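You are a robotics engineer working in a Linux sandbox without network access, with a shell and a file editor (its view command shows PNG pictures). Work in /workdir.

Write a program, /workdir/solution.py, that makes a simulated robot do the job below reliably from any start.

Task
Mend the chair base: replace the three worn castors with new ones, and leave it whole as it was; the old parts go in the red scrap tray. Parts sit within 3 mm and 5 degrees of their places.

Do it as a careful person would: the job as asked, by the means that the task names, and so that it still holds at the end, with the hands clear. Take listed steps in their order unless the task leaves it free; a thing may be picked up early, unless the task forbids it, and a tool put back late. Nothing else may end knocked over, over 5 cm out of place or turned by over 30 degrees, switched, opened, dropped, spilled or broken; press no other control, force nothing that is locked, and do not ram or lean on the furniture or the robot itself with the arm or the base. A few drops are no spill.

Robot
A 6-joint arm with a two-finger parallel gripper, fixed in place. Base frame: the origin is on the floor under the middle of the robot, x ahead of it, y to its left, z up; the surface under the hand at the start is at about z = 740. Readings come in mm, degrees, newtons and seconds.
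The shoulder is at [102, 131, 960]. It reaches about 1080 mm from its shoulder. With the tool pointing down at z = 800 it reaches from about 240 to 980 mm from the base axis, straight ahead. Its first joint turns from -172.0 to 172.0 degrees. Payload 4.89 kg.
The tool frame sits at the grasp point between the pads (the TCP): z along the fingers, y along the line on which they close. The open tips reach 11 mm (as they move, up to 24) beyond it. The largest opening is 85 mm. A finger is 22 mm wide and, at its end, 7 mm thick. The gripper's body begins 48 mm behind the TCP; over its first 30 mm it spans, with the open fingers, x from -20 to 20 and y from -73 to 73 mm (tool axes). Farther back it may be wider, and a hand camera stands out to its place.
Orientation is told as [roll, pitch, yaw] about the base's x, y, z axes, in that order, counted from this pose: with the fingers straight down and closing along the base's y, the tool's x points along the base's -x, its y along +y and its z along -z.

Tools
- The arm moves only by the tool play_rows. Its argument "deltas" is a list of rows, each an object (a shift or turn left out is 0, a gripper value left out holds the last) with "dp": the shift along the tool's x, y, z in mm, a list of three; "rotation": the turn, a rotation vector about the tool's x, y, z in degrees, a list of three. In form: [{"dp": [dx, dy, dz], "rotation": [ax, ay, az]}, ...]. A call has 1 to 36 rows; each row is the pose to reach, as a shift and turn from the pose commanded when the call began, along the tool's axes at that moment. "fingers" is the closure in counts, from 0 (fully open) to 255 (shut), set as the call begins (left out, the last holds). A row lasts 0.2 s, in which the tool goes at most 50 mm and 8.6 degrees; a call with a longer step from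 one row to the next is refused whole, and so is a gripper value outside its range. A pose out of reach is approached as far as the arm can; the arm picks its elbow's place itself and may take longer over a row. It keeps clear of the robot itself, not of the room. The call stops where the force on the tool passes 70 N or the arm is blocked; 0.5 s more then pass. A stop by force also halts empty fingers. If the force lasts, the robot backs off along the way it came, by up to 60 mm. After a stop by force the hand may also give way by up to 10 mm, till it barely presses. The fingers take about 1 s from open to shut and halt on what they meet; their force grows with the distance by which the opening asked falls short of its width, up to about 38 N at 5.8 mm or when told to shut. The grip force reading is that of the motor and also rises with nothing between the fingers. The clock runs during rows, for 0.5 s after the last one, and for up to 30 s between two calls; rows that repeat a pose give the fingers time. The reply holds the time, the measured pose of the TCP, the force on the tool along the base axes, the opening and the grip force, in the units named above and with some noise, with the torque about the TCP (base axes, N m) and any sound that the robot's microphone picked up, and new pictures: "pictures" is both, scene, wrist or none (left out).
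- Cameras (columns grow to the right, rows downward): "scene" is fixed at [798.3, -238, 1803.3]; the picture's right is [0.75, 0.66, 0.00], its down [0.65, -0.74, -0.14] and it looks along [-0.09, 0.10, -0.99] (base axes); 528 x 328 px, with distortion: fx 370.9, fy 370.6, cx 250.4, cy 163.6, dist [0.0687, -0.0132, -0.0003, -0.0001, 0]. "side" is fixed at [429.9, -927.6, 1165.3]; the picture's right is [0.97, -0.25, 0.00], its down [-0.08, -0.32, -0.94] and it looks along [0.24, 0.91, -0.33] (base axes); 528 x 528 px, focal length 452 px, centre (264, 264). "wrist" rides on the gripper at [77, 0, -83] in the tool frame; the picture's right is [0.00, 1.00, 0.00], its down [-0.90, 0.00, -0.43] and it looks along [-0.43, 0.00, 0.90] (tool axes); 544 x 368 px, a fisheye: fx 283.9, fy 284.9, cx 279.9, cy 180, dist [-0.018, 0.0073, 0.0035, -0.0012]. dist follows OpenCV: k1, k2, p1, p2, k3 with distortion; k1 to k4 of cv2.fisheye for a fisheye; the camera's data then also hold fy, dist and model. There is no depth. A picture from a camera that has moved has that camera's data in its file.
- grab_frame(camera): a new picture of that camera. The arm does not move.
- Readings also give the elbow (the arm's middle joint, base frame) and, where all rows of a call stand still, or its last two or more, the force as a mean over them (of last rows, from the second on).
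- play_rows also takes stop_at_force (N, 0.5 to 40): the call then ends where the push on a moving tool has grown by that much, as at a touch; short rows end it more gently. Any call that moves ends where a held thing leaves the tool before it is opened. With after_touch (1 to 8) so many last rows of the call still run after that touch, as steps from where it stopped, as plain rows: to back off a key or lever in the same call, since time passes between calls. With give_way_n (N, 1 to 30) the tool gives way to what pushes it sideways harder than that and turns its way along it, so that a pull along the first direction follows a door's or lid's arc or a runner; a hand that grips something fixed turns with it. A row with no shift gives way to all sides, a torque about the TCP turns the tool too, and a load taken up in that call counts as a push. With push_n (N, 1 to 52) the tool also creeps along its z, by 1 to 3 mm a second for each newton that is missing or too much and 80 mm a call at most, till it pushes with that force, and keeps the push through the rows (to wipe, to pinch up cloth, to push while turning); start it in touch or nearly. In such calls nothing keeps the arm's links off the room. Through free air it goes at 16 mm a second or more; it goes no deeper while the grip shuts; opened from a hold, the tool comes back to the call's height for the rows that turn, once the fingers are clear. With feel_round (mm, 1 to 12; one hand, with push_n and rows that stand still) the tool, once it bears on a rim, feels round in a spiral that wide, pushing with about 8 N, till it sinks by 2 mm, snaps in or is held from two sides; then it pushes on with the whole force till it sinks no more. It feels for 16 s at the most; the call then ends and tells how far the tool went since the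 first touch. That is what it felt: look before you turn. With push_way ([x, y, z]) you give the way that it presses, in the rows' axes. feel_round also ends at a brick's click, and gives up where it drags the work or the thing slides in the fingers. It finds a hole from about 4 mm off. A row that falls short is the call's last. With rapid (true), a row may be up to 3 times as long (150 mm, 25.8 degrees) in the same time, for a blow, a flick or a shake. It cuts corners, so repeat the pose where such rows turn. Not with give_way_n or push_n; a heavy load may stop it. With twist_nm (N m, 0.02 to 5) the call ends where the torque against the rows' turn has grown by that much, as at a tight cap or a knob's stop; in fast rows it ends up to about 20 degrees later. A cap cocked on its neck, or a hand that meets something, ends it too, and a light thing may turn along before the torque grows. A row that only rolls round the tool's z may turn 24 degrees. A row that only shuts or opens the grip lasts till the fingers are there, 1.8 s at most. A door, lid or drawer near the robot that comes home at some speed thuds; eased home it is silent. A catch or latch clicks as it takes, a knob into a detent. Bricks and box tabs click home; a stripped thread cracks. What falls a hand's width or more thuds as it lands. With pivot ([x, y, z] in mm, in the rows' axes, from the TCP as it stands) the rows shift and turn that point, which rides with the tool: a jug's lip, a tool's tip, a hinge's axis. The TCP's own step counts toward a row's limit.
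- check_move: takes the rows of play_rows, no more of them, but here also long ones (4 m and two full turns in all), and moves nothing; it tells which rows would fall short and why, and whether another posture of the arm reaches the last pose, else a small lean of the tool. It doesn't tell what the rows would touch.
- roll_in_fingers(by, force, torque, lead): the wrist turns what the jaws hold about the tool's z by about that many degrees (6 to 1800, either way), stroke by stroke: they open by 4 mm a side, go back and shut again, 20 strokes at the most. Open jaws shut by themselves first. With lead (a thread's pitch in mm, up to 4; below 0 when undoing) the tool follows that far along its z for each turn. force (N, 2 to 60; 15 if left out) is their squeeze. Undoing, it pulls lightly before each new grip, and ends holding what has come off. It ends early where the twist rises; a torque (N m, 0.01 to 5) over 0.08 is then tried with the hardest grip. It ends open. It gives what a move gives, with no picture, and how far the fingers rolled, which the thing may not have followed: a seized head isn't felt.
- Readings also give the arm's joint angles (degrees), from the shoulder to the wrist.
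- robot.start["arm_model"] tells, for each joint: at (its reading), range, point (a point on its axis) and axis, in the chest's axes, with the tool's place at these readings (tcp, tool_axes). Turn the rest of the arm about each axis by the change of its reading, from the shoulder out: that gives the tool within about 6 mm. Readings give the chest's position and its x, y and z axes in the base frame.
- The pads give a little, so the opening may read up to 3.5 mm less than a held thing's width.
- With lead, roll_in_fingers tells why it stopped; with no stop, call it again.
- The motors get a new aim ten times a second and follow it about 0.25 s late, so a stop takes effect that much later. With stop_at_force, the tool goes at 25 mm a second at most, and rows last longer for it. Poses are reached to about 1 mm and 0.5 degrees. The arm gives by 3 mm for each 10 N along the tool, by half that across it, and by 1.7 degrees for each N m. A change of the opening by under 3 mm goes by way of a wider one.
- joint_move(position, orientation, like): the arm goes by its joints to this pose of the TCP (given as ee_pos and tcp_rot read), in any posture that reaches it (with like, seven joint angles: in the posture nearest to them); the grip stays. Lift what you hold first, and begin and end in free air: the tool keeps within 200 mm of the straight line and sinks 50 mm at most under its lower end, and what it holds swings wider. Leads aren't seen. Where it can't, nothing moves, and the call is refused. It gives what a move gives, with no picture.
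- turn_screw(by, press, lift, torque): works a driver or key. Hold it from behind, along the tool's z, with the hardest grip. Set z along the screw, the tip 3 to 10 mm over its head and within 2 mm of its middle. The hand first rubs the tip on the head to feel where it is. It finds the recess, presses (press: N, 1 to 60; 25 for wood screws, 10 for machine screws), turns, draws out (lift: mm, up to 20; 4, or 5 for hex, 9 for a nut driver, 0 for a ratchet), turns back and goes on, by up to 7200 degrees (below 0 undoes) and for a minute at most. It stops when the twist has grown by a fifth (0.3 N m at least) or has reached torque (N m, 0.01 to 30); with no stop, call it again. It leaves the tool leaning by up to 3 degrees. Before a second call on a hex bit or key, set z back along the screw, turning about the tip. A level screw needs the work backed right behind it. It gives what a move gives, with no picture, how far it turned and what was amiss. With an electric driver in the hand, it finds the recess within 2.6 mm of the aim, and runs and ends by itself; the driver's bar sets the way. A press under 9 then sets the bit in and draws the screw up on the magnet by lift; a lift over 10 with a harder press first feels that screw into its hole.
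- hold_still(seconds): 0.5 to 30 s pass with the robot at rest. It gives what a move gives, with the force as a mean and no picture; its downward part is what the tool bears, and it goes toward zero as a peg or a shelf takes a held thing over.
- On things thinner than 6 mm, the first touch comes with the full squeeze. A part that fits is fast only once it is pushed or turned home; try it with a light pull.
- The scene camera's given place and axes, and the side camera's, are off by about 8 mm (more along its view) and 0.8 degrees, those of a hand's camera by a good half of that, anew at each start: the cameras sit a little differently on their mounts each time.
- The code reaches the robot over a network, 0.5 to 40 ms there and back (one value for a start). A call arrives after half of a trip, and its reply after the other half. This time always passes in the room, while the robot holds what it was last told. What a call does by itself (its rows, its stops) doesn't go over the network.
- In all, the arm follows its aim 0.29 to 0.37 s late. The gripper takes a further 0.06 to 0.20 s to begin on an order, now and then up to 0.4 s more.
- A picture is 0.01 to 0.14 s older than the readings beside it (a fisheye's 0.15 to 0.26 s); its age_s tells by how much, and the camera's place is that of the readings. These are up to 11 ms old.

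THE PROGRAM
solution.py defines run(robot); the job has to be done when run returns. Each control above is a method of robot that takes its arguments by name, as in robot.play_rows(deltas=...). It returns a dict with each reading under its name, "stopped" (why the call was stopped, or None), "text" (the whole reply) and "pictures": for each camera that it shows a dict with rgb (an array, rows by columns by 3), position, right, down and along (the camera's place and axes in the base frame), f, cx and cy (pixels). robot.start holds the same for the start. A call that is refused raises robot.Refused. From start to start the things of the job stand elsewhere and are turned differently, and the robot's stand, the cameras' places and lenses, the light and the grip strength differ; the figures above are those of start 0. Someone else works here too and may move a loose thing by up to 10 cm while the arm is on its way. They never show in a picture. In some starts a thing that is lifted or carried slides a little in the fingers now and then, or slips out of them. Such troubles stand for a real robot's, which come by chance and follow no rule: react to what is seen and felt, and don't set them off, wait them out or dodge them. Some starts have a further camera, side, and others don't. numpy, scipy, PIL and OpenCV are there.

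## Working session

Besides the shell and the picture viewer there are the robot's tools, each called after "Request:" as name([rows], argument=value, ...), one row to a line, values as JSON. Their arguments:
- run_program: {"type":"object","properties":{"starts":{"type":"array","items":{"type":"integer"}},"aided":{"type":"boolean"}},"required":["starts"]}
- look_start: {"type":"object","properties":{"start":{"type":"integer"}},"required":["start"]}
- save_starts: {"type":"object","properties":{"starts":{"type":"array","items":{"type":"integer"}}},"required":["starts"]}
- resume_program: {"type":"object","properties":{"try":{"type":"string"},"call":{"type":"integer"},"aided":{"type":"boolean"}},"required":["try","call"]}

Start 0 reads:
t: 0.0
ee_pos: [560.2, -19.2, 1047.2]
tcp_rot: [0.0, 0.0, 0.0]
ft_force: [0.5, 0.1, -0.4]
wrist_torque: [-0.03, -0.03, 0.03]
grip_width: 85.3
grasp_force: 0.1
joint angles: [-17.7, 0.3, 0.0, 103.8, 104.1, 90.0, -17.7]
elbow: [64.6, 6.5, 1385.1]
chest position: [0.1, 0.1, 959.9]
chest axes: [[1.0, 0.0, 0.0], [0.0, 1.0, 0.0], [0.0, 0.0, 1.0]]
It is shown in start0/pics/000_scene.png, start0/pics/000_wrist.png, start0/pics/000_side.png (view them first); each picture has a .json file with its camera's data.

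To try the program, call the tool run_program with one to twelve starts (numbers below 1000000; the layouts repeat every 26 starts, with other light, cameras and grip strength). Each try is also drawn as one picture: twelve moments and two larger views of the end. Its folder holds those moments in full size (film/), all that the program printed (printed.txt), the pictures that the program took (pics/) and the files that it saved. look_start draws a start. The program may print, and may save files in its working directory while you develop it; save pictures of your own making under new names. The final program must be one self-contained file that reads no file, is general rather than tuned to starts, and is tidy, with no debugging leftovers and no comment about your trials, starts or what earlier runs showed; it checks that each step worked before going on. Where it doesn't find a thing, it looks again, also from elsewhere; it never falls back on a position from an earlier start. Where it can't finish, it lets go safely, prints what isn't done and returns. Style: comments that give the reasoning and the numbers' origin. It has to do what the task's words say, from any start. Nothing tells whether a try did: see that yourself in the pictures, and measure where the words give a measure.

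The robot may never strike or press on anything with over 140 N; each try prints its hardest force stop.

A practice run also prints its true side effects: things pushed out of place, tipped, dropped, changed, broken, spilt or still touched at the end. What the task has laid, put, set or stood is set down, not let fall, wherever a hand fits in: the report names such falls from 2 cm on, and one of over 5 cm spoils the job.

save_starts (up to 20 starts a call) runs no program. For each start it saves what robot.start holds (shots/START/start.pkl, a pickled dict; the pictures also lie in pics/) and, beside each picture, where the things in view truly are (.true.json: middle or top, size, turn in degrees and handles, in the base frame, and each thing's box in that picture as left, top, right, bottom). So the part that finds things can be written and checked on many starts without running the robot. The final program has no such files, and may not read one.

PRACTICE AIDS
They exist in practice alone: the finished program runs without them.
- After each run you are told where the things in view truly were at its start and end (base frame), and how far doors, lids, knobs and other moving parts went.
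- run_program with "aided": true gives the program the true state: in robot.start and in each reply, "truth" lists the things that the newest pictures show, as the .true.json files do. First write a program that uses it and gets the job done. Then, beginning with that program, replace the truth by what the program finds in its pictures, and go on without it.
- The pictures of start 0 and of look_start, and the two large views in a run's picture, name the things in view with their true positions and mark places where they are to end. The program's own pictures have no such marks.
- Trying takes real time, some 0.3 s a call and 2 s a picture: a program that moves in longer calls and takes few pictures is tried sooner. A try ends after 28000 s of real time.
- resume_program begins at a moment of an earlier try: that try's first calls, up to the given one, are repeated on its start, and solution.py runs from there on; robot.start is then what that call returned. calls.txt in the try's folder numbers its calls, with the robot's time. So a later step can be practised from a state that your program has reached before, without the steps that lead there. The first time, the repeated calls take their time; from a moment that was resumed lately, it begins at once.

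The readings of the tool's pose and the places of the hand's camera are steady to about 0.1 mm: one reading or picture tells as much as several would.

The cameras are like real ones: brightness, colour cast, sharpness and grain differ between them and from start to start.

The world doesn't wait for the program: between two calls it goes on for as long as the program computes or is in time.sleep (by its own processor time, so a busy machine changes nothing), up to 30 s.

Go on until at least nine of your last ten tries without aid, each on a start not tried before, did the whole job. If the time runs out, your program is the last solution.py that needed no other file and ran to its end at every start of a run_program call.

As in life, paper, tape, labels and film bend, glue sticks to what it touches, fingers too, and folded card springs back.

```bash
cd /workdir; ls -laR . | head -50; for f in start0/pics/*.json; do echo $f; cat $f; echo; done; nproc; free -g; python3 -c "import cv2, scipy, numpy; print(cv2.__version__, scipy.__version__, numpy.__version__)"; pip list 2>/dev/null
```

```text
.:
total 16
drwxr-xr-x  4 agent agent 4096 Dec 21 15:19 .
drwxr-xr-x 22 root  root  4096 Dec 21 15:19 ..
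drwxr-xr-x  2 agent agent 4096 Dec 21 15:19 pics
drwxr-xr-x  3 agent agent 4096 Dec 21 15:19 start0

./pics:
total 8
drwxr-xr-x 2 agent agent 4096 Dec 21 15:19 .
drwxr-xr-x 4 agent agent 4096 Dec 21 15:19 ..

./start0:
total 12
drwxr-xr-x 3 agent agent 4096 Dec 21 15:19 .
drwxr-xr-x 4 agent agent 4096 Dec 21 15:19 ..
drwxr-xr-x 2 agent agent 4096 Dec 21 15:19 pics

./start0/pics:
total 868
drwxr-xr-x 2 agent agent   4096 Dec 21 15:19 .
drwxr-xr-x 3 agent agent   4096 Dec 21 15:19 ..
-rw-r--r-- 1 agent agent    276 Jan  1  1970 000_scene.json
-rw-r--r-- 1 agent agent 255164 Jan  1  1970 000_scene.png
-rw-r--r-- 1 agent agent    194 Jan  1  1970 000_side.json
-rw-r--r-- 1 agent agent 349698 Jan  1  1970 000_side.png
-rw-r--r-- 1 agent agent    269 Jan  1  1970 000_wrist.json
-rw-r--r-- 1 agent agent 254166 Jan  1  1970 000_wrist.png
start0/pics/000_scene.json
{"position": [798.3, -238.0, 1803.3], "right": [0.7505, 0.6608, 0.0], "down": [0.6546, -0.7434, -0.1374], "along": [-0.0908, 0.1031, -0.9905], "f": 370.9, "cx": 250.4, "cy": 163.6, "fy": 370.6, "dist": [0.0687, -0.0132, -0.0003, -0.0001, 0], "model": "radial", "age_s": 0.065}
start0/pics/000_side.json
{"position": [429.9, -927.6, 1165.3], "right": [0.968, -0.2511, 0.0], "down": [-0.0833, -0.321, -0.9434], "along": [0.2369, 0.9132, -0.3316], "f": 452.2, "cx": 264.0, "cy": 264.0, "age_s": 0.09}
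start0/pics/000_wrist.json
{"position": [482.9, -18.9, 1131.6], "right": [0.0009, 1.0, 0.0018], "down": [0.9026, -0.0016, 0.4306], "along": [0.4306, 0.0012, -0.9026], "f": 283.9, "cx": 279.9, "cy": 180.0, "fy": 284.9, "dist": [-0.018, 0.0073, 0.0035, -0.0012], "model": "fisheye", "age_s": 0.179}
2
               total        used        free      shared  buff/cache   available
Mem:               3           0           3           0           0           3
Swap:              0           0           0
4.12.0 1.16.1 2.3.5
```

View /workdir/start0/pics/000_scene.png

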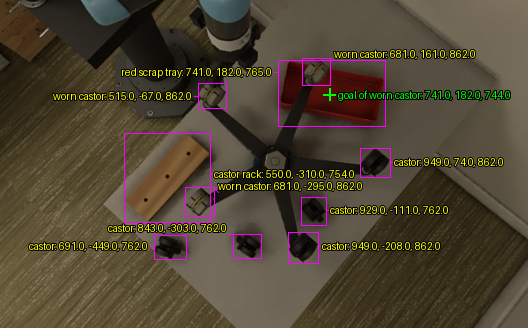

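View /workdir/start0/pics/000_wrist.png

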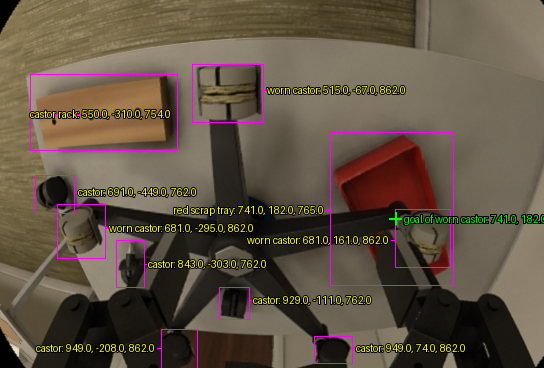

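View /workdir/start0/pics/000_side.png

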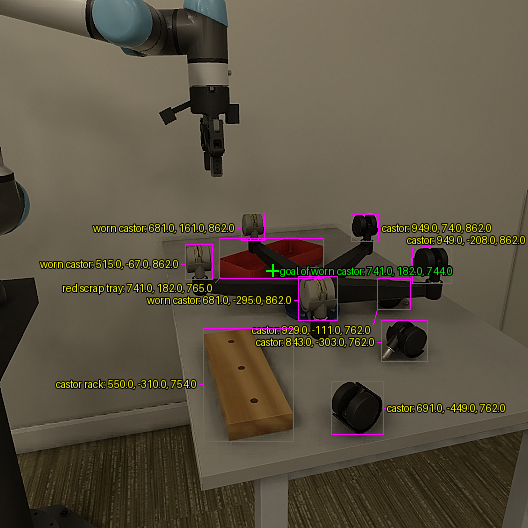

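Request:
save_starts(starts=[0,1,2,3,4,5,6,7,8,9,10,11,12])

```text
shots/0: start.pkl, pics/000_scene.true.json, pics/000_wrist.true.json, pics/000_side.true.json
shots/1: start.pkl, pics/000_scene.true.json, pics/000_wrist.true.json, pics/000_side.true.json
shots/2: start.pkl, pics/000_scene.true.json, pics/000_wrist.true.json, pics/000_side.true.json
shots/3: start.pkl, pics/000_scene.true.json, pics/000_wrist.true.json, pics/000_side.true.json
shots/4: start.pkl, pics/000_scene.true.json, pics/000_wrist.true.json, pics/000_side.true.json
shots/5: start.pkl, pics/000_scene.true.json, pics/000_wrist.true.json, pics/000_side.true.json
shots/6: start.pkl, pics/000_scene.true.json, pics/000_wrist.true.json, pics/000_side.true.json
shots/7: start.pkl, pics/000_scene.true.json, pics/000_wrist.true.json, pics/000_side.true.json
shots/8: start.pkl, pics/000_scene.true.json, pics/000_wrist.true.json, pics/000_side.true.json
shots/9: start.pkl, pics/000_scene.true.json, pics/000_wrist.true.json, pics/000_side.true.json
shots/10: start.pkl, pics/000_scene.true.json, pics/000_wrist.true.json, pics/000_side.true.json
shots/11: start.pkl, pics/000_scene.true.json, pics/000_wrist.true.json, pics/000_side.true.json
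shots/12: start.pkl, pics/000_scene.true.json, pics/000_wrist.true.json, pics/000_side.true.json
```

Request:
look_start(start=1)

```text
t: 0.0
ee_pos: [420.3, -307.6, 1131.5]
tcp_rot: [0.0, 0.0, 0.0]
ft_force: [0.7, 0.3, -0.7]
wrist_torque: [-0.01, 0.01, 0.01]
grip_width: 85.1
grasp_force: 0.0
joint angles: [-56.9, -5.1, 0.0, 96.5, 91.4, 90.0, -57.0]
elbow: [44.9, 35.3, 1383.6]
chest position: [-0.0, 0.2, 960.1]
chest axes: [[1.0, 0.0004, 0.0], [-0.0004, 1.0, 0.0], [0.0, 0.0, 1.0]]
pictures: runs/002_start1/pics/000_scene.png, runs/002_start1/pics/000_wrist.png, runs/002_start1/pics/000_side.png
```

Request:
save_starts(starts=[13,14,15,16,17,18,19,20,21,22,23,24,25])

```text
shots/13: start.pkl, pics/000_scene.true.json, pics/000_wrist.true.json, pics/000_side.true.json
shots/14: start.pkl, pics/000_scene.true.json, pics/000_wrist.true.json, pics/000_side.true.json
shots/15: start.pkl, pics/000_scene.true.json, pics/000_wrist.true.json, pics/000_side.true.json
shots/16: start.pkl, pics/000_scene.true.json, pics/000_wrist.true.json, pics/000_side.true.json
shots/17: start.pkl, pics/000_scene.true.json, pics/000_wrist.true.json, pics/000_side.true.json
shots/18: start.pkl, pics/000_scene.true.json, pics/000_wrist.true.json, pics/000_side.true.json
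shots/19: start.pkl, pics/000_scene.true.json, pics/000_wrist.true.json, pics/000_side.true.json
shots/20: start.pkl, pics/000_scene.true.json, pics/000_wrist.true.json, pics/000_side.true.json
shots/21: start.pkl, pics/000_scene.true.json, pics/000_wrist.true.json, pics/000_side.true.json
shots/22: start.pkl, pics/000_scene.true.json, pics/000_wrist.true.json, pics/000_side.true.json
shots/23: start.pkl, pics/000_scene.true.json, pics/000_wrist.true.json, pics/000_side.true.json
shots/24: start.pkl, pics/000_scene.true.json, pics/000_wrist.true.json, pics/000_side.true.json
shots/25: start.pkl, pics/000_scene.true.json, pics/000_wrist.true.json, pics/000_side.true.json
```

```bash
cd /workdir; ls shots/0 shots/0/pics; cat shots/0/pics/000_scene.true.json; python3 -c "
import pickle
s=pickle.load(open('shots/0/start.pkl','rb'))
for k,v in s.items():
    if k=='pictures':
        for c,p in v.items():
            print(c,{a:(b if a!='rgb' else b.shape) for a,b in p.items()})
    else: print(k,v)
"
```

```text
shots/0:
pics
start.pkl

shots/0/pics:
000_scene.json
000_scene.png
000_scene.true.json
000_side.json
000_side.png
000_side.true.json
000_wrist.json
000_wrist.png
000_wrist.true.json
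{"time_s": 0.0, "things": [{"name": "castor", "centre": [929.0, -111.0, 762.0], "size": [59.0, 46.0, 83.0], "yaw": -11.0, "tilt": 42, "foot_top_z": [711.0, 813.0], "box": [301, 197, 326, 225]}, {"name": "castor", "centre": [691.0, -449.0, 762.0], "size": [59.0, 46.0, 83.0], "yaw": 19.0, "tilt": 42, "foot_top_z": [711.0, 813.0], "box": [154, 235, 186, 259]}, {"name": "castor", "centre": [949.0, -208.0, 862.0], "size": [59.0, 46.0, 83.0], "yaw": -90.0, "tilt": 0, "foot_top_z": [820.0, 904.0], "box": [288, 232, 318, 263]}, {"name": "castor", "centre": [949.0, 74.0, 862.0], "size": [59.0, 46.0, 83.0], "yaw": -90.0, "tilt": 0, "foot_top_z": [820.0, 904.0], "box": [360, 148, 390, 177]}, {"name": "castor", "centre": [843.0, -303.0, 762.0], "size": [59.0, 46.0, 83.0], "yaw": -170.0, "tilt": 42, "foot_top_z": [711.0, 813.0], "box": [233, 234, 261, 258]}, {"name": "worn castor", "centre": [515.0, -67.0, 862.0], "size": [59.0, 46.0, 83.0], "yaw": -90.0, "tilt": 0, "foot_top_z": [820.0, 904.0], "box": [198, 83, 226, 108]}, {"name": "worn castor", "centre": [681.0, -295.0, 862.0], "size": [59.0, 46.0, 83.0], "yaw": -90.0, "tilt": 0, "foot_top_z": [820.0, 904.0], "box": [185, 187, 214, 216]}, {"name": "worn castor", "centre": [681.0, 161.0, 862.0], "size": [59.0, 46.0, 83.0], "yaw": -90.0, "tilt": 0, "foot_top_z": [820.0, 904.0], "box": [302, 58, 330, 85]}, {"name": "scrap tray", "top": [741.0, 182.0, 744.0], "size": [274.0, 124.0], "yaw": -150.0}, {"name": "red scrap tray", "centre": [741.0, 182.0, 765.0], "size": [280.0, 130.0, 50.0], "yaw": -150.0, "tilt": 0, "foot_top_z": [740.0, 790.0], "box": [278, 60, 385, 126]}, {"name": "castor rack", "centre": [550.0, -310.0, 754.0], "size": [90.0, 256.0, 28.0], "yaw": 0.0, "tilt": 0, "foot_top_z": [740.0, 768.0], "box": [124, 133, 210, 222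]}]}stopped None
text t: 0.0
ee_pos: [560.2, -19.2, 1047.2]
tcp_rot: [0.0, 0.0, 0.0]
ft_force: [0.5, 0.1, -0.4]
wrist_torque: [-0.03, -0.03, 0.03]
grip_width: 85.3
grasp_force: 0.1
joint angles: [-17.7, 0.3, 0.0, 103.8, 104.1, 90.0, -17.7]
elbow: [64.6, 6.5, 1385.1]
chest position: [0.1, 0.1, 959.9]
chest axes: [[1.0, 0.0, 0.0], [0.0, 1.0, 0.0], [0.0, 0.0, 1.0]]
t 0.0
ee_pos [560.2, -19.2, 1047.2]
tcp_rot [0.0, 0.0, 0.0]
ft_force [0.5, 0.1, -0.4]
wrist_torque [-0.03, -0.03, 0.03]
grip_width 85.3
grasp_force 0.1
joint angles [-17.7, 0.3, 0.0, 103.8, 104.1, 90.0, -17.7]
elbow [64.6, 6.5, 1385.1]
chest position [0.1, 0.1, 959.9]
chest axes [[1.0, 0.0, 0.0], [0.0, 1.0, 0.0], [0.0, 0.0, 1.0]]
scene {'position': array([ 798.3, -238. , 1803.3]), 'right': array([0.7505, 0.6608, 0.    ]), 'down': array([ 0.6546, -0.7434, -0.1374]), 'along': array([-0.0908,  0.1031, -0.9905]), 'f': 370.9, 'cx': 250.4, 'cy': 163.6, 'fy': 370.6, 'dist': array([ 0.0687, -0.0132, -0.0003, -0.0001,  0.    ]), 'model': 'radial', 'age_s': 0.065, 'rgb': (328, 528, 3)}
wrist {'position': array([ 482.9,  -18.9, 1131.6]), 'right': array([9.0e-04, 1.0e+00, 1.8e-03]), 'down': array([ 0.9026, -0.0016,  0.4306]), 'along': array([ 0.4306,  0.0012, -0.9026]), 'f': 283.9, 'cx': 279.9, 'cy': 180.0, 'fy': 284.9, 'dist': array([-0.018 ,  0.0073,  0.0035, -0.0012]), 'model': 'fisheye', 'age_s': 0.179, 'rgb': (368, 544, 3)}
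side {'position': array([ 429.9, -927.6, 1165.3]), 'right': array([ 0.968 , -0.2511,  0.    ]), 'down': array([-0.0833, -0.321 , -0.9434]), 'along': array([ 0.2369,  0.9132, -0.3316]), 'f': 452.2, 'cx': 264.0, 'cy': 264.0, 'age_s': 0.09, 'rgb': (528, 528, 3)}
arm_model {'at': [-17.7, 0.29, 0.0, 103.82, 104.09, 90.0, -17.68], 'range': [[-170.0, 170.0], [-95.0, 112.0], [0.0, 0.0], [2.0, 164.0], [-66.0, 273.0], [-170.0, 170.0], [-175.0, 175.0]], 'point': [[60.0, 0.0, 0.0], [102.0, 131.5, 0.0], [102.0, 131.5, 0.0], [64.1, 6.0, 425.0], [426.3, -109.6, 329.5], [464.9, 11.4, 329.5], [560.2, -19.0, 229.5]], 'axis': [[0.0, 0.0, 1.0], [0.304, 0.9527, 0.0], [0.0, 0.0, 0.0], [0.304, 0.9527, 0.0], [-0.304, -0.9527, 0.0], [-0.9527, 0.304, 0.0002], [-0.0002, 0.0, -1.0]], 'slides': [False, False, False, False, False, False, False], 'tcp': [560.2, -19.0, 87.4], 'tool_axes': [[-1.0, 0.0003, 0.0002], [0.0003, 1.0, 0.0], [-0.0002, 0.0, -1.0]]}
```

```bash
cd /workdir; mkdir -p dev; cat > dev/mont.py <<'E'
import pickle,cv2,numpy as np,json
def mont(cam,ids,cols,name,scale=1):
    ims=[]
    for i in ids:
        s=pickle.load(open(f'shots/{i}/start.pkl','rb'))
        if cam not in s: 
            continue
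        im=s[cam]['rgb'][:,:,::-1].copy()
        im=cv2.resize(im,None,fx=scale,fy=scale,interpolation=cv2.INTER_CUBIC)
        cv2.putText(im,str(i),(5,25),0,0.8,(0,255,255),2)
        ims.append(im)
    h=max(i.shape[0] for i in ims);w=max(i.shape[1] for i in ims)
    rows=(len(ims)+cols-1)//cols
    M=np.zeros((rows*h,cols*w,3),np.uint8)
    for k,im in enumerate(ims):
        M[k//cols*h:k//cols*h+im.shape[0],k%cols*w:k%cols*w+im.shape[1]]=im
    cv2.imwrite(name,M)
mont('scene',range(0,12),3,'dev/m_scene0.png')
mont('scene',range(12,26),3,'dev/m_scene1.png')
mont('wrist',range(0,12),3,'dev/m_wrist0.png')
mont('side',range(0,9),3,'dev/m_side0.png')
for i in range(26):
    s=pickle.load(open(f'shots/{i}/start.pkl','rb'))
    print(i,s['ee_pos'],s['tcp_rot'],s['chest position'],s['arm_model']['point'][1],[ (c,s[c]['rgb'].shape,list(s[c]['position']),s[c]['f'],s[c].get('model')) for c in ('scene','wrist','side') if c in s])
E
python3 dev/mont.py | sed 's/np.float64//g'
```

```text
Traceback (most recent call last):
  File "/workdir/dev/mont.py", line 18, in <module>
    mont('scene',range(0,12),3,'dev/m_scene0.png')
    ~~~~^^^^^^^^^^^^^^^^^^^^^^^^^^^^^^^^^^^^^^^^^^
  File "/workdir/dev/mont.py", line 12, in mont
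    h=max(i.shape[0] for i in ims);w=max(i.shape[1] for i in ims)
ValueError: max() iterable argument is empty
```

View /workdir/dev/m_scene0.png

```text
The path /workdir/dev/m_scene0.png does not exist. Please provide a valid path.
```

View /workdir/dev/m_scene1.png

```text
The path /workdir/dev/m_scene1.png does not exist. Please provide a valid path.
```

View /workdir/dev/m_side0.png

```text
The path /workdir/dev/m_side0.png does not exist. Please provide a valid path.
```

```bash
cd /workdir; sed -i "s/if cam not in s: /if cam not in s['pictures']: /; s/s\[cam\]/s['pictures'][cam]/g; s/s\[c\]/s['pictures'][c]/g; s/if c in s\]/if c in s['pictures']]/" dev/mont.py; python3 dev/mont.py | sed 's/np.float64//g'
```

```text
0 [560.2, -19.2, 1047.2] [0.0, 0.0, 0.0] [0.1, 0.1, 959.9] [102.0, 131.5, 0.0] [('scene', (328, 528, 3), [(798.3), (-238.0), (1803.3)], 370.9, 'radial'), ('wrist', (368, 544, 3), [(482.9), (-18.9), (1131.6)], 283.9, 'fisheye'), ('side', (528, 528, 3), [(429.9), (-927.6), (1165.3)], 452.2, None)]
1 [420.3, -307.6, 1131.5] [0.0, 0.0, 0.0] [-0.0, 0.2, 960.1] [175.7, 75.3, 0.0] [('scene', (328, 528, 3), [(719.8), (-137.1), (1791.7)], 305.0, 'radial'), ('wrist', (368, 544, 3), [(344.0), (-307.8), (1215.5)], 283.9, 'fisheye'), ('side', (528, 528, 3), [(209.6), (-1058.3), (1132.9)], 479.7, None)]
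2 [204.3, -414.5, 1057.3] [0.0, 0.0, 0.0] [0.1, 0.0, 960.0] [198.0, 3.4, 0.0] [('scene', (328, 528, 3), [(480.3), (-386.9), (1858.5)], 398.8, 'radial'), ('wrist', (368, 544, 3), [(127.8), (-414.8), (1140.7)], 283.9, 'fisheye'), ('side', (528, 528, 3), [(749.7), (-1054.9), (1197.9)], 392.1, None)]
3 [479.6, -306.7, 1035.6] [0.0, 0.0, 0.0] [-0.1, 0.1, 960.0] [167.4, 86.6, 0.0] [('scene', (328, 528, 3), [(720.1), (-124.4), (1828.5)], 289.4, 'radial'), ('wrist', (368, 544, 3), [(402.5), (-307.3), (1119.4)], 283.9, 'fisheye'), ('side', (528, 528, 3), [(1165.9), (-628.4), (1272.9)], 579.8, None)]
4 [623.1, -162.9, 1113.9] [0.0, 0.0, 0.1] [0.2, 0.1, 960.0] [127.7, 120.3, 0.0] [('scene', (328, 528, 3), [(855.0), (-239.5), (1770.7)], 366.3, 'radial'), ('wrist', (368, 544, 3), [(546.7), (-163.0), (1197.6)], 283.9, 'fisheye'), ('side', (528, 528, 3), [(96.0), (-960.0), (1115.7)], 445.3, None)]
5 [568.9, 258.1, 1135.7] [0.0, 0.0, 0.0] [-0.2, -0.3, 960.1] [28.2, 134.3, 0.0] [('scene', (328, 528, 3), [(406.0), (-398.0), (1816.9)], 376.7, 'radial'), ('wrist', (368, 544, 3), [(492.4), (257.9), (1219.4)], 283.9, 'fisheye'), ('side', (528, 528, 3), [(200.2), (-1210.1), (1405.1)], 660.4, None)]
6 [536.3, 162.9, 1062.8] [0.2, 0.1, 0.1] [0.0, 0.0, 959.9] [52.0, 137.8, 0.0] [('scene', (328, 528, 3), [(737.9), (290.6), (2207.0)], 447.6, 'radial'), ('wrist', (368, 544, 3), [(458.9), (162.6), (1146.6)], 283.9, 'fisheye'), ('side', (528, 528, 3), [(-64.1), (-757.7), (1164.4)], 439.8, None)]
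7 [541.4, -177.0, 1065.5] [0.0, 0.0, 0.1] [-0.2, 0.1, 959.9] [139.8, 112.6, 0.0] [('scene', (328, 528, 3), [(648.3), (281.3), (1911.6)], 347.8, 'radial'), ('wrist', (368, 544, 3), [(464.4), (-177.1), (1149.3)], 283.9, 'fisheye'), ('side', (528, 528, 3), [(488.8), (1475.5), (1204.2)], 647.4, None)]
8 [461.9, -82.8, 1053.6] [0.0, 0.0, 0.0] [0.1, 0.1, 960.0] [130.5, 118.7, 0.0] [('scene', (328, 528, 3), [(650.8), (-492.4), (1788.5)], 373.6, 'radial'), ('wrist', (368, 544, 3), [(385.2), (-83.1), (1137.4)], 283.9, 'fisheye'), ('side', (528, 528, 3), [(477.2), (-1043.6), (1081.7)], 460.7, None)]
9 [601.2, -225.1, 1066.9] [0.0, 0.0, 0.1] [0.1, -0.0, 960.0] [140.8, 111.9, 0.0] [('scene', (328, 528, 3), [(200.2), (-410.7), (2140.1)], 447.6, 'radial'), ('wrist', (368, 544, 3), [(524.6), (-225.4), (1150.8)], 283.9, 'fisheye'), ('side', (528, 528, 3), [(621.6), (-1010.1), (1075.1)], 468.6, None)]
10 [541.4, -224.0, 1068.4] [0.0, 0.0, 0.1] [0.2, 0.1, 960.0] [147.9, 106.4, 0.0] [('scene', (328, 528, 3), [(736.4), (183.1), (1810.0)], 395.9, 'radial'), ('wrist', (368, 544, 3), [(464.4), (-223.3), (1152.4)], 283.9, 'fisheye'), ('side', (528, 528, 3), [(115.2), (-804.1), (1155.4)], 455.7, None)]
11 [492.4, -206.5, 1131.8] [-0.1, 0.0, 0.1] [-0.0, -0.1, 959.9] [152.0, 102.9, 0.0] [('scene', (328, 528, 3), [(829.4), (116.5), (1814.5)], 403.4, 'radial'), ('wrist', (368, 544, 3), [(415.3), (-206.3), (1215.4)], 283.9, 'fisheye'), ('side', (528, 528, 3), [(192.6), (-926.9), (1231.4)], 426.8, None)]
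12 [524.4, -233.8, 1054.0] [-0.1, 0.0, 0.1] [-0.0, 0.2, 960.0] [151.7, 103.1, 0.0] [('scene', (328, 528, 3), [(928.9), (32.0), (1780.6)], 315.7, 'radial'), ('wrist', (368, 544, 3), [(446.8), (-234.1), (1138.0)], 283.9, 'fisheye'), ('side', (528, 528, 3), [(432.4), (-911.7), (1106.0)], 432.1, None)]
13 [522.2, -190.1, 1068.6] [0.0, 0.0, 0.1] [-0.1, -0.1, 960.1] [144.8, 108.9, 0.0] [('scene', (328, 528, 3), [(827.3), (47.3), (1812.5)], 352.3, 'radial'), ('wrist', (368, 544, 3), [(445.6), (-190.0), (1152.4)], 283.9, 'fisheye'), ('side', (528, 528, 3), [(119.3), (-1280.4), (1184.9)], 631.5, None)]
14 [511.8, 182.2, 1114.7] [0.0, 0.0, 0.0] [0.2, 0.1, 959.9] [45.5, 137.2, 0.0] [('scene', (328, 528, 3), [(304.9), (-449.7), (1791.3)], 409.2, 'radial'), ('wrist', (368, 544, 3), [(435.3), (182.4), (1198.4)], 283.9, 'fisheye'), ('side', (528, 528, 3), [(1150.8), (232.0), (1254.7)], 426.6, None)]
15 [391.6, -310.5, 1122.4] [0.0, 0.0, 0.0] [0.2, -0.0, 960.0] [179.9, 68.3, 0.0] [('scene', (328, 528, 3), [(480.0), (103.2), (1899.9)], 356.3, 'radial'), ('wrist', (368, 544, 3), [(315.2), (-310.4), (1206.3)], 283.9, 'fisheye'), ('side', (528, 528, 3), [(-466.7), (-912.4), (1320.9)], 671.6, None)]
16 [535.1, 297.8, 1040.1] [0.0, -0.1, 0.0] [0.1, 0.0, 960.0] [16.8, 131.1, 0.0] [('scene', (328, 528, 3), [(454.3), (-158.5), (1843.4)], 279.3, 'radial'), ('wrist', (368, 544, 3), [(458.0), (297.4), (1123.8)], 283.9, 'fisheye'), ('side', (528, 528, 3), [(213.8), (-882.8), (1282.1)], 439.3, None)]
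17 [315.7, -511.1, 1045.2] [0.0, 0.0, 0.0] [-0.2, -0.0, 960.1] [194.5, 30.9, 0.0] [('scene', (328, 528, 3), [(448.1), (-223.0), (1800.4)], 335.8, 'radial'), ('wrist', (368, 544, 3), [(238.8), (-511.4), (1129.1)], 283.9, 'fisheye'), ('side', (528, 528, 3), [(1176.3), (338.4), (1193.8)], 426.6, None)]
18 [488.2, -193.2, 1059.9] [0.0, 0.0, 0.1] [0.0, -0.0, 960.0] [150.3, 104.4, 0.0] [('scene', (328, 528, 3), [(744.8), (163.2), (1834.9)], 378.8, 'radial'), ('wrist', (368, 544, 3), [(410.9), (-193.2), (1143.9)], 283.9, 'fisheye'), ('side', (528, 528, 3), [(-26.0), (-597.9), (1180.3)], 454.0, None)]
19 [568.6, -281.0, 1071.4] [0.0, 0.0, 0.0] [-0.0, 0.2, 960.1] [152.9, 102.1, 0.0] [('scene', (328, 528, 3), [(359.1), (309.7), (1824.5)], 334.8, 'radial'), ('wrist', (368, 544, 3), [(492.0), (-281.2), (1155.2)], 283.9, 'fisheye'), ('side', (528, 528, 3), [(287.5), (-876.5), (1291.9)], 441.2, None)]
20 [211.0, 381.7, 1095.9] [0.0, 0.0, 0.0] [-0.1, -0.0, 959.9] [-44.7, 89.9, 0.0] [('scene', (328, 528, 3), [(683.6), (34.1), (1796.5)], 336.6, 'radial'), ('wrist', (368, 544, 3), [(133.6), (381.5), (1180.0)], 283.9, 'fisheye'), ('side', (528, 528, 3), [(503.0), (-622.4), (1217.3)], 482.6, None)]
21 [518.1, -215.8, 1079.7] [0.0, 0.0, 0.0] [-0.1, -0.0, 960.0] [149.7, 104.9, 0.0] [('scene', (328, 528, 3), [(156.8), (-524.7), (1827.9)], 334.3, 'radial'), ('wrist', (368, 544, 3), [(440.7), (-215.7), (1163.5)], 283.9, 'fisheye'), ('side', (528, 528, 3), [(-572.4), (-328.1), (1113.7)], 518.3, None)]
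22 [370.0, -299.6, 1032.8] [0.0, 0.0, 0.0] [0.1, 0.1, 960.1] [182.0, 64.5, 0.0] [('scene', (328, 528, 3), [(514.8), (-273.9), (1812.3)], 296.0, 'radial'), ('wrist', (368, 544, 3), [(293.2), (-299.3), (1116.4)], 283.9, 'fisheye'), ('side', (528, 528, 3), [(535.9), (-1035.0), (1123.6)], 496.2, None)]
23 [369.0, -285.0, 1077.3] [0.0, 0.0, 0.1] [-0.0, -0.2, 959.9] [181.0, 66.3, 0.0] [('scene', (328, 528, 3), [(289.1), (-59.0), (1835.0)], 282.0, 'radial'), ('wrist', (368, 544, 3), [(292.1), (-285.2), (1161.2)], 283.9, 'fisheye'), ('side', (528, 528, 3), [(609.0), (-910.2), (1125.6)], 462.4, None)]
24 [547.4, -297.4, 1105.2] [0.0, 0.0, 0.0] [0.1, -0.1, 959.9] [157.6, 97.6, 0.0] [('scene', (328, 528, 3), [(720.7), (45.2), (1773.2)], 357.1, 'radial'), ('wrist', (368, 544, 3), [(470.8), (-297.4), (1189.0)], 283.9, 'fisheye'), ('side', (528, 528, 3), [(-97.1), (-633.4), (1114.7)], 462.8, None)]
25 [497.2, 177.0, 1092.7] [0.0, 0.0, 0.0] [0.1, -0.0, 960.0] [46.7, 137.4, 0.0] [('scene', (328, 528, 3), [(528.0), (-146.7), (1846.8)], 336.4, 'radial'), ('wrist', (368, 544, 3), [(420.4), (176.3), (1176.6)], 283.9, 'fisheye'), ('side', (528, 528, 3), [(346.4), (-1272.8), (1217.5)], 653.7, None)]
```

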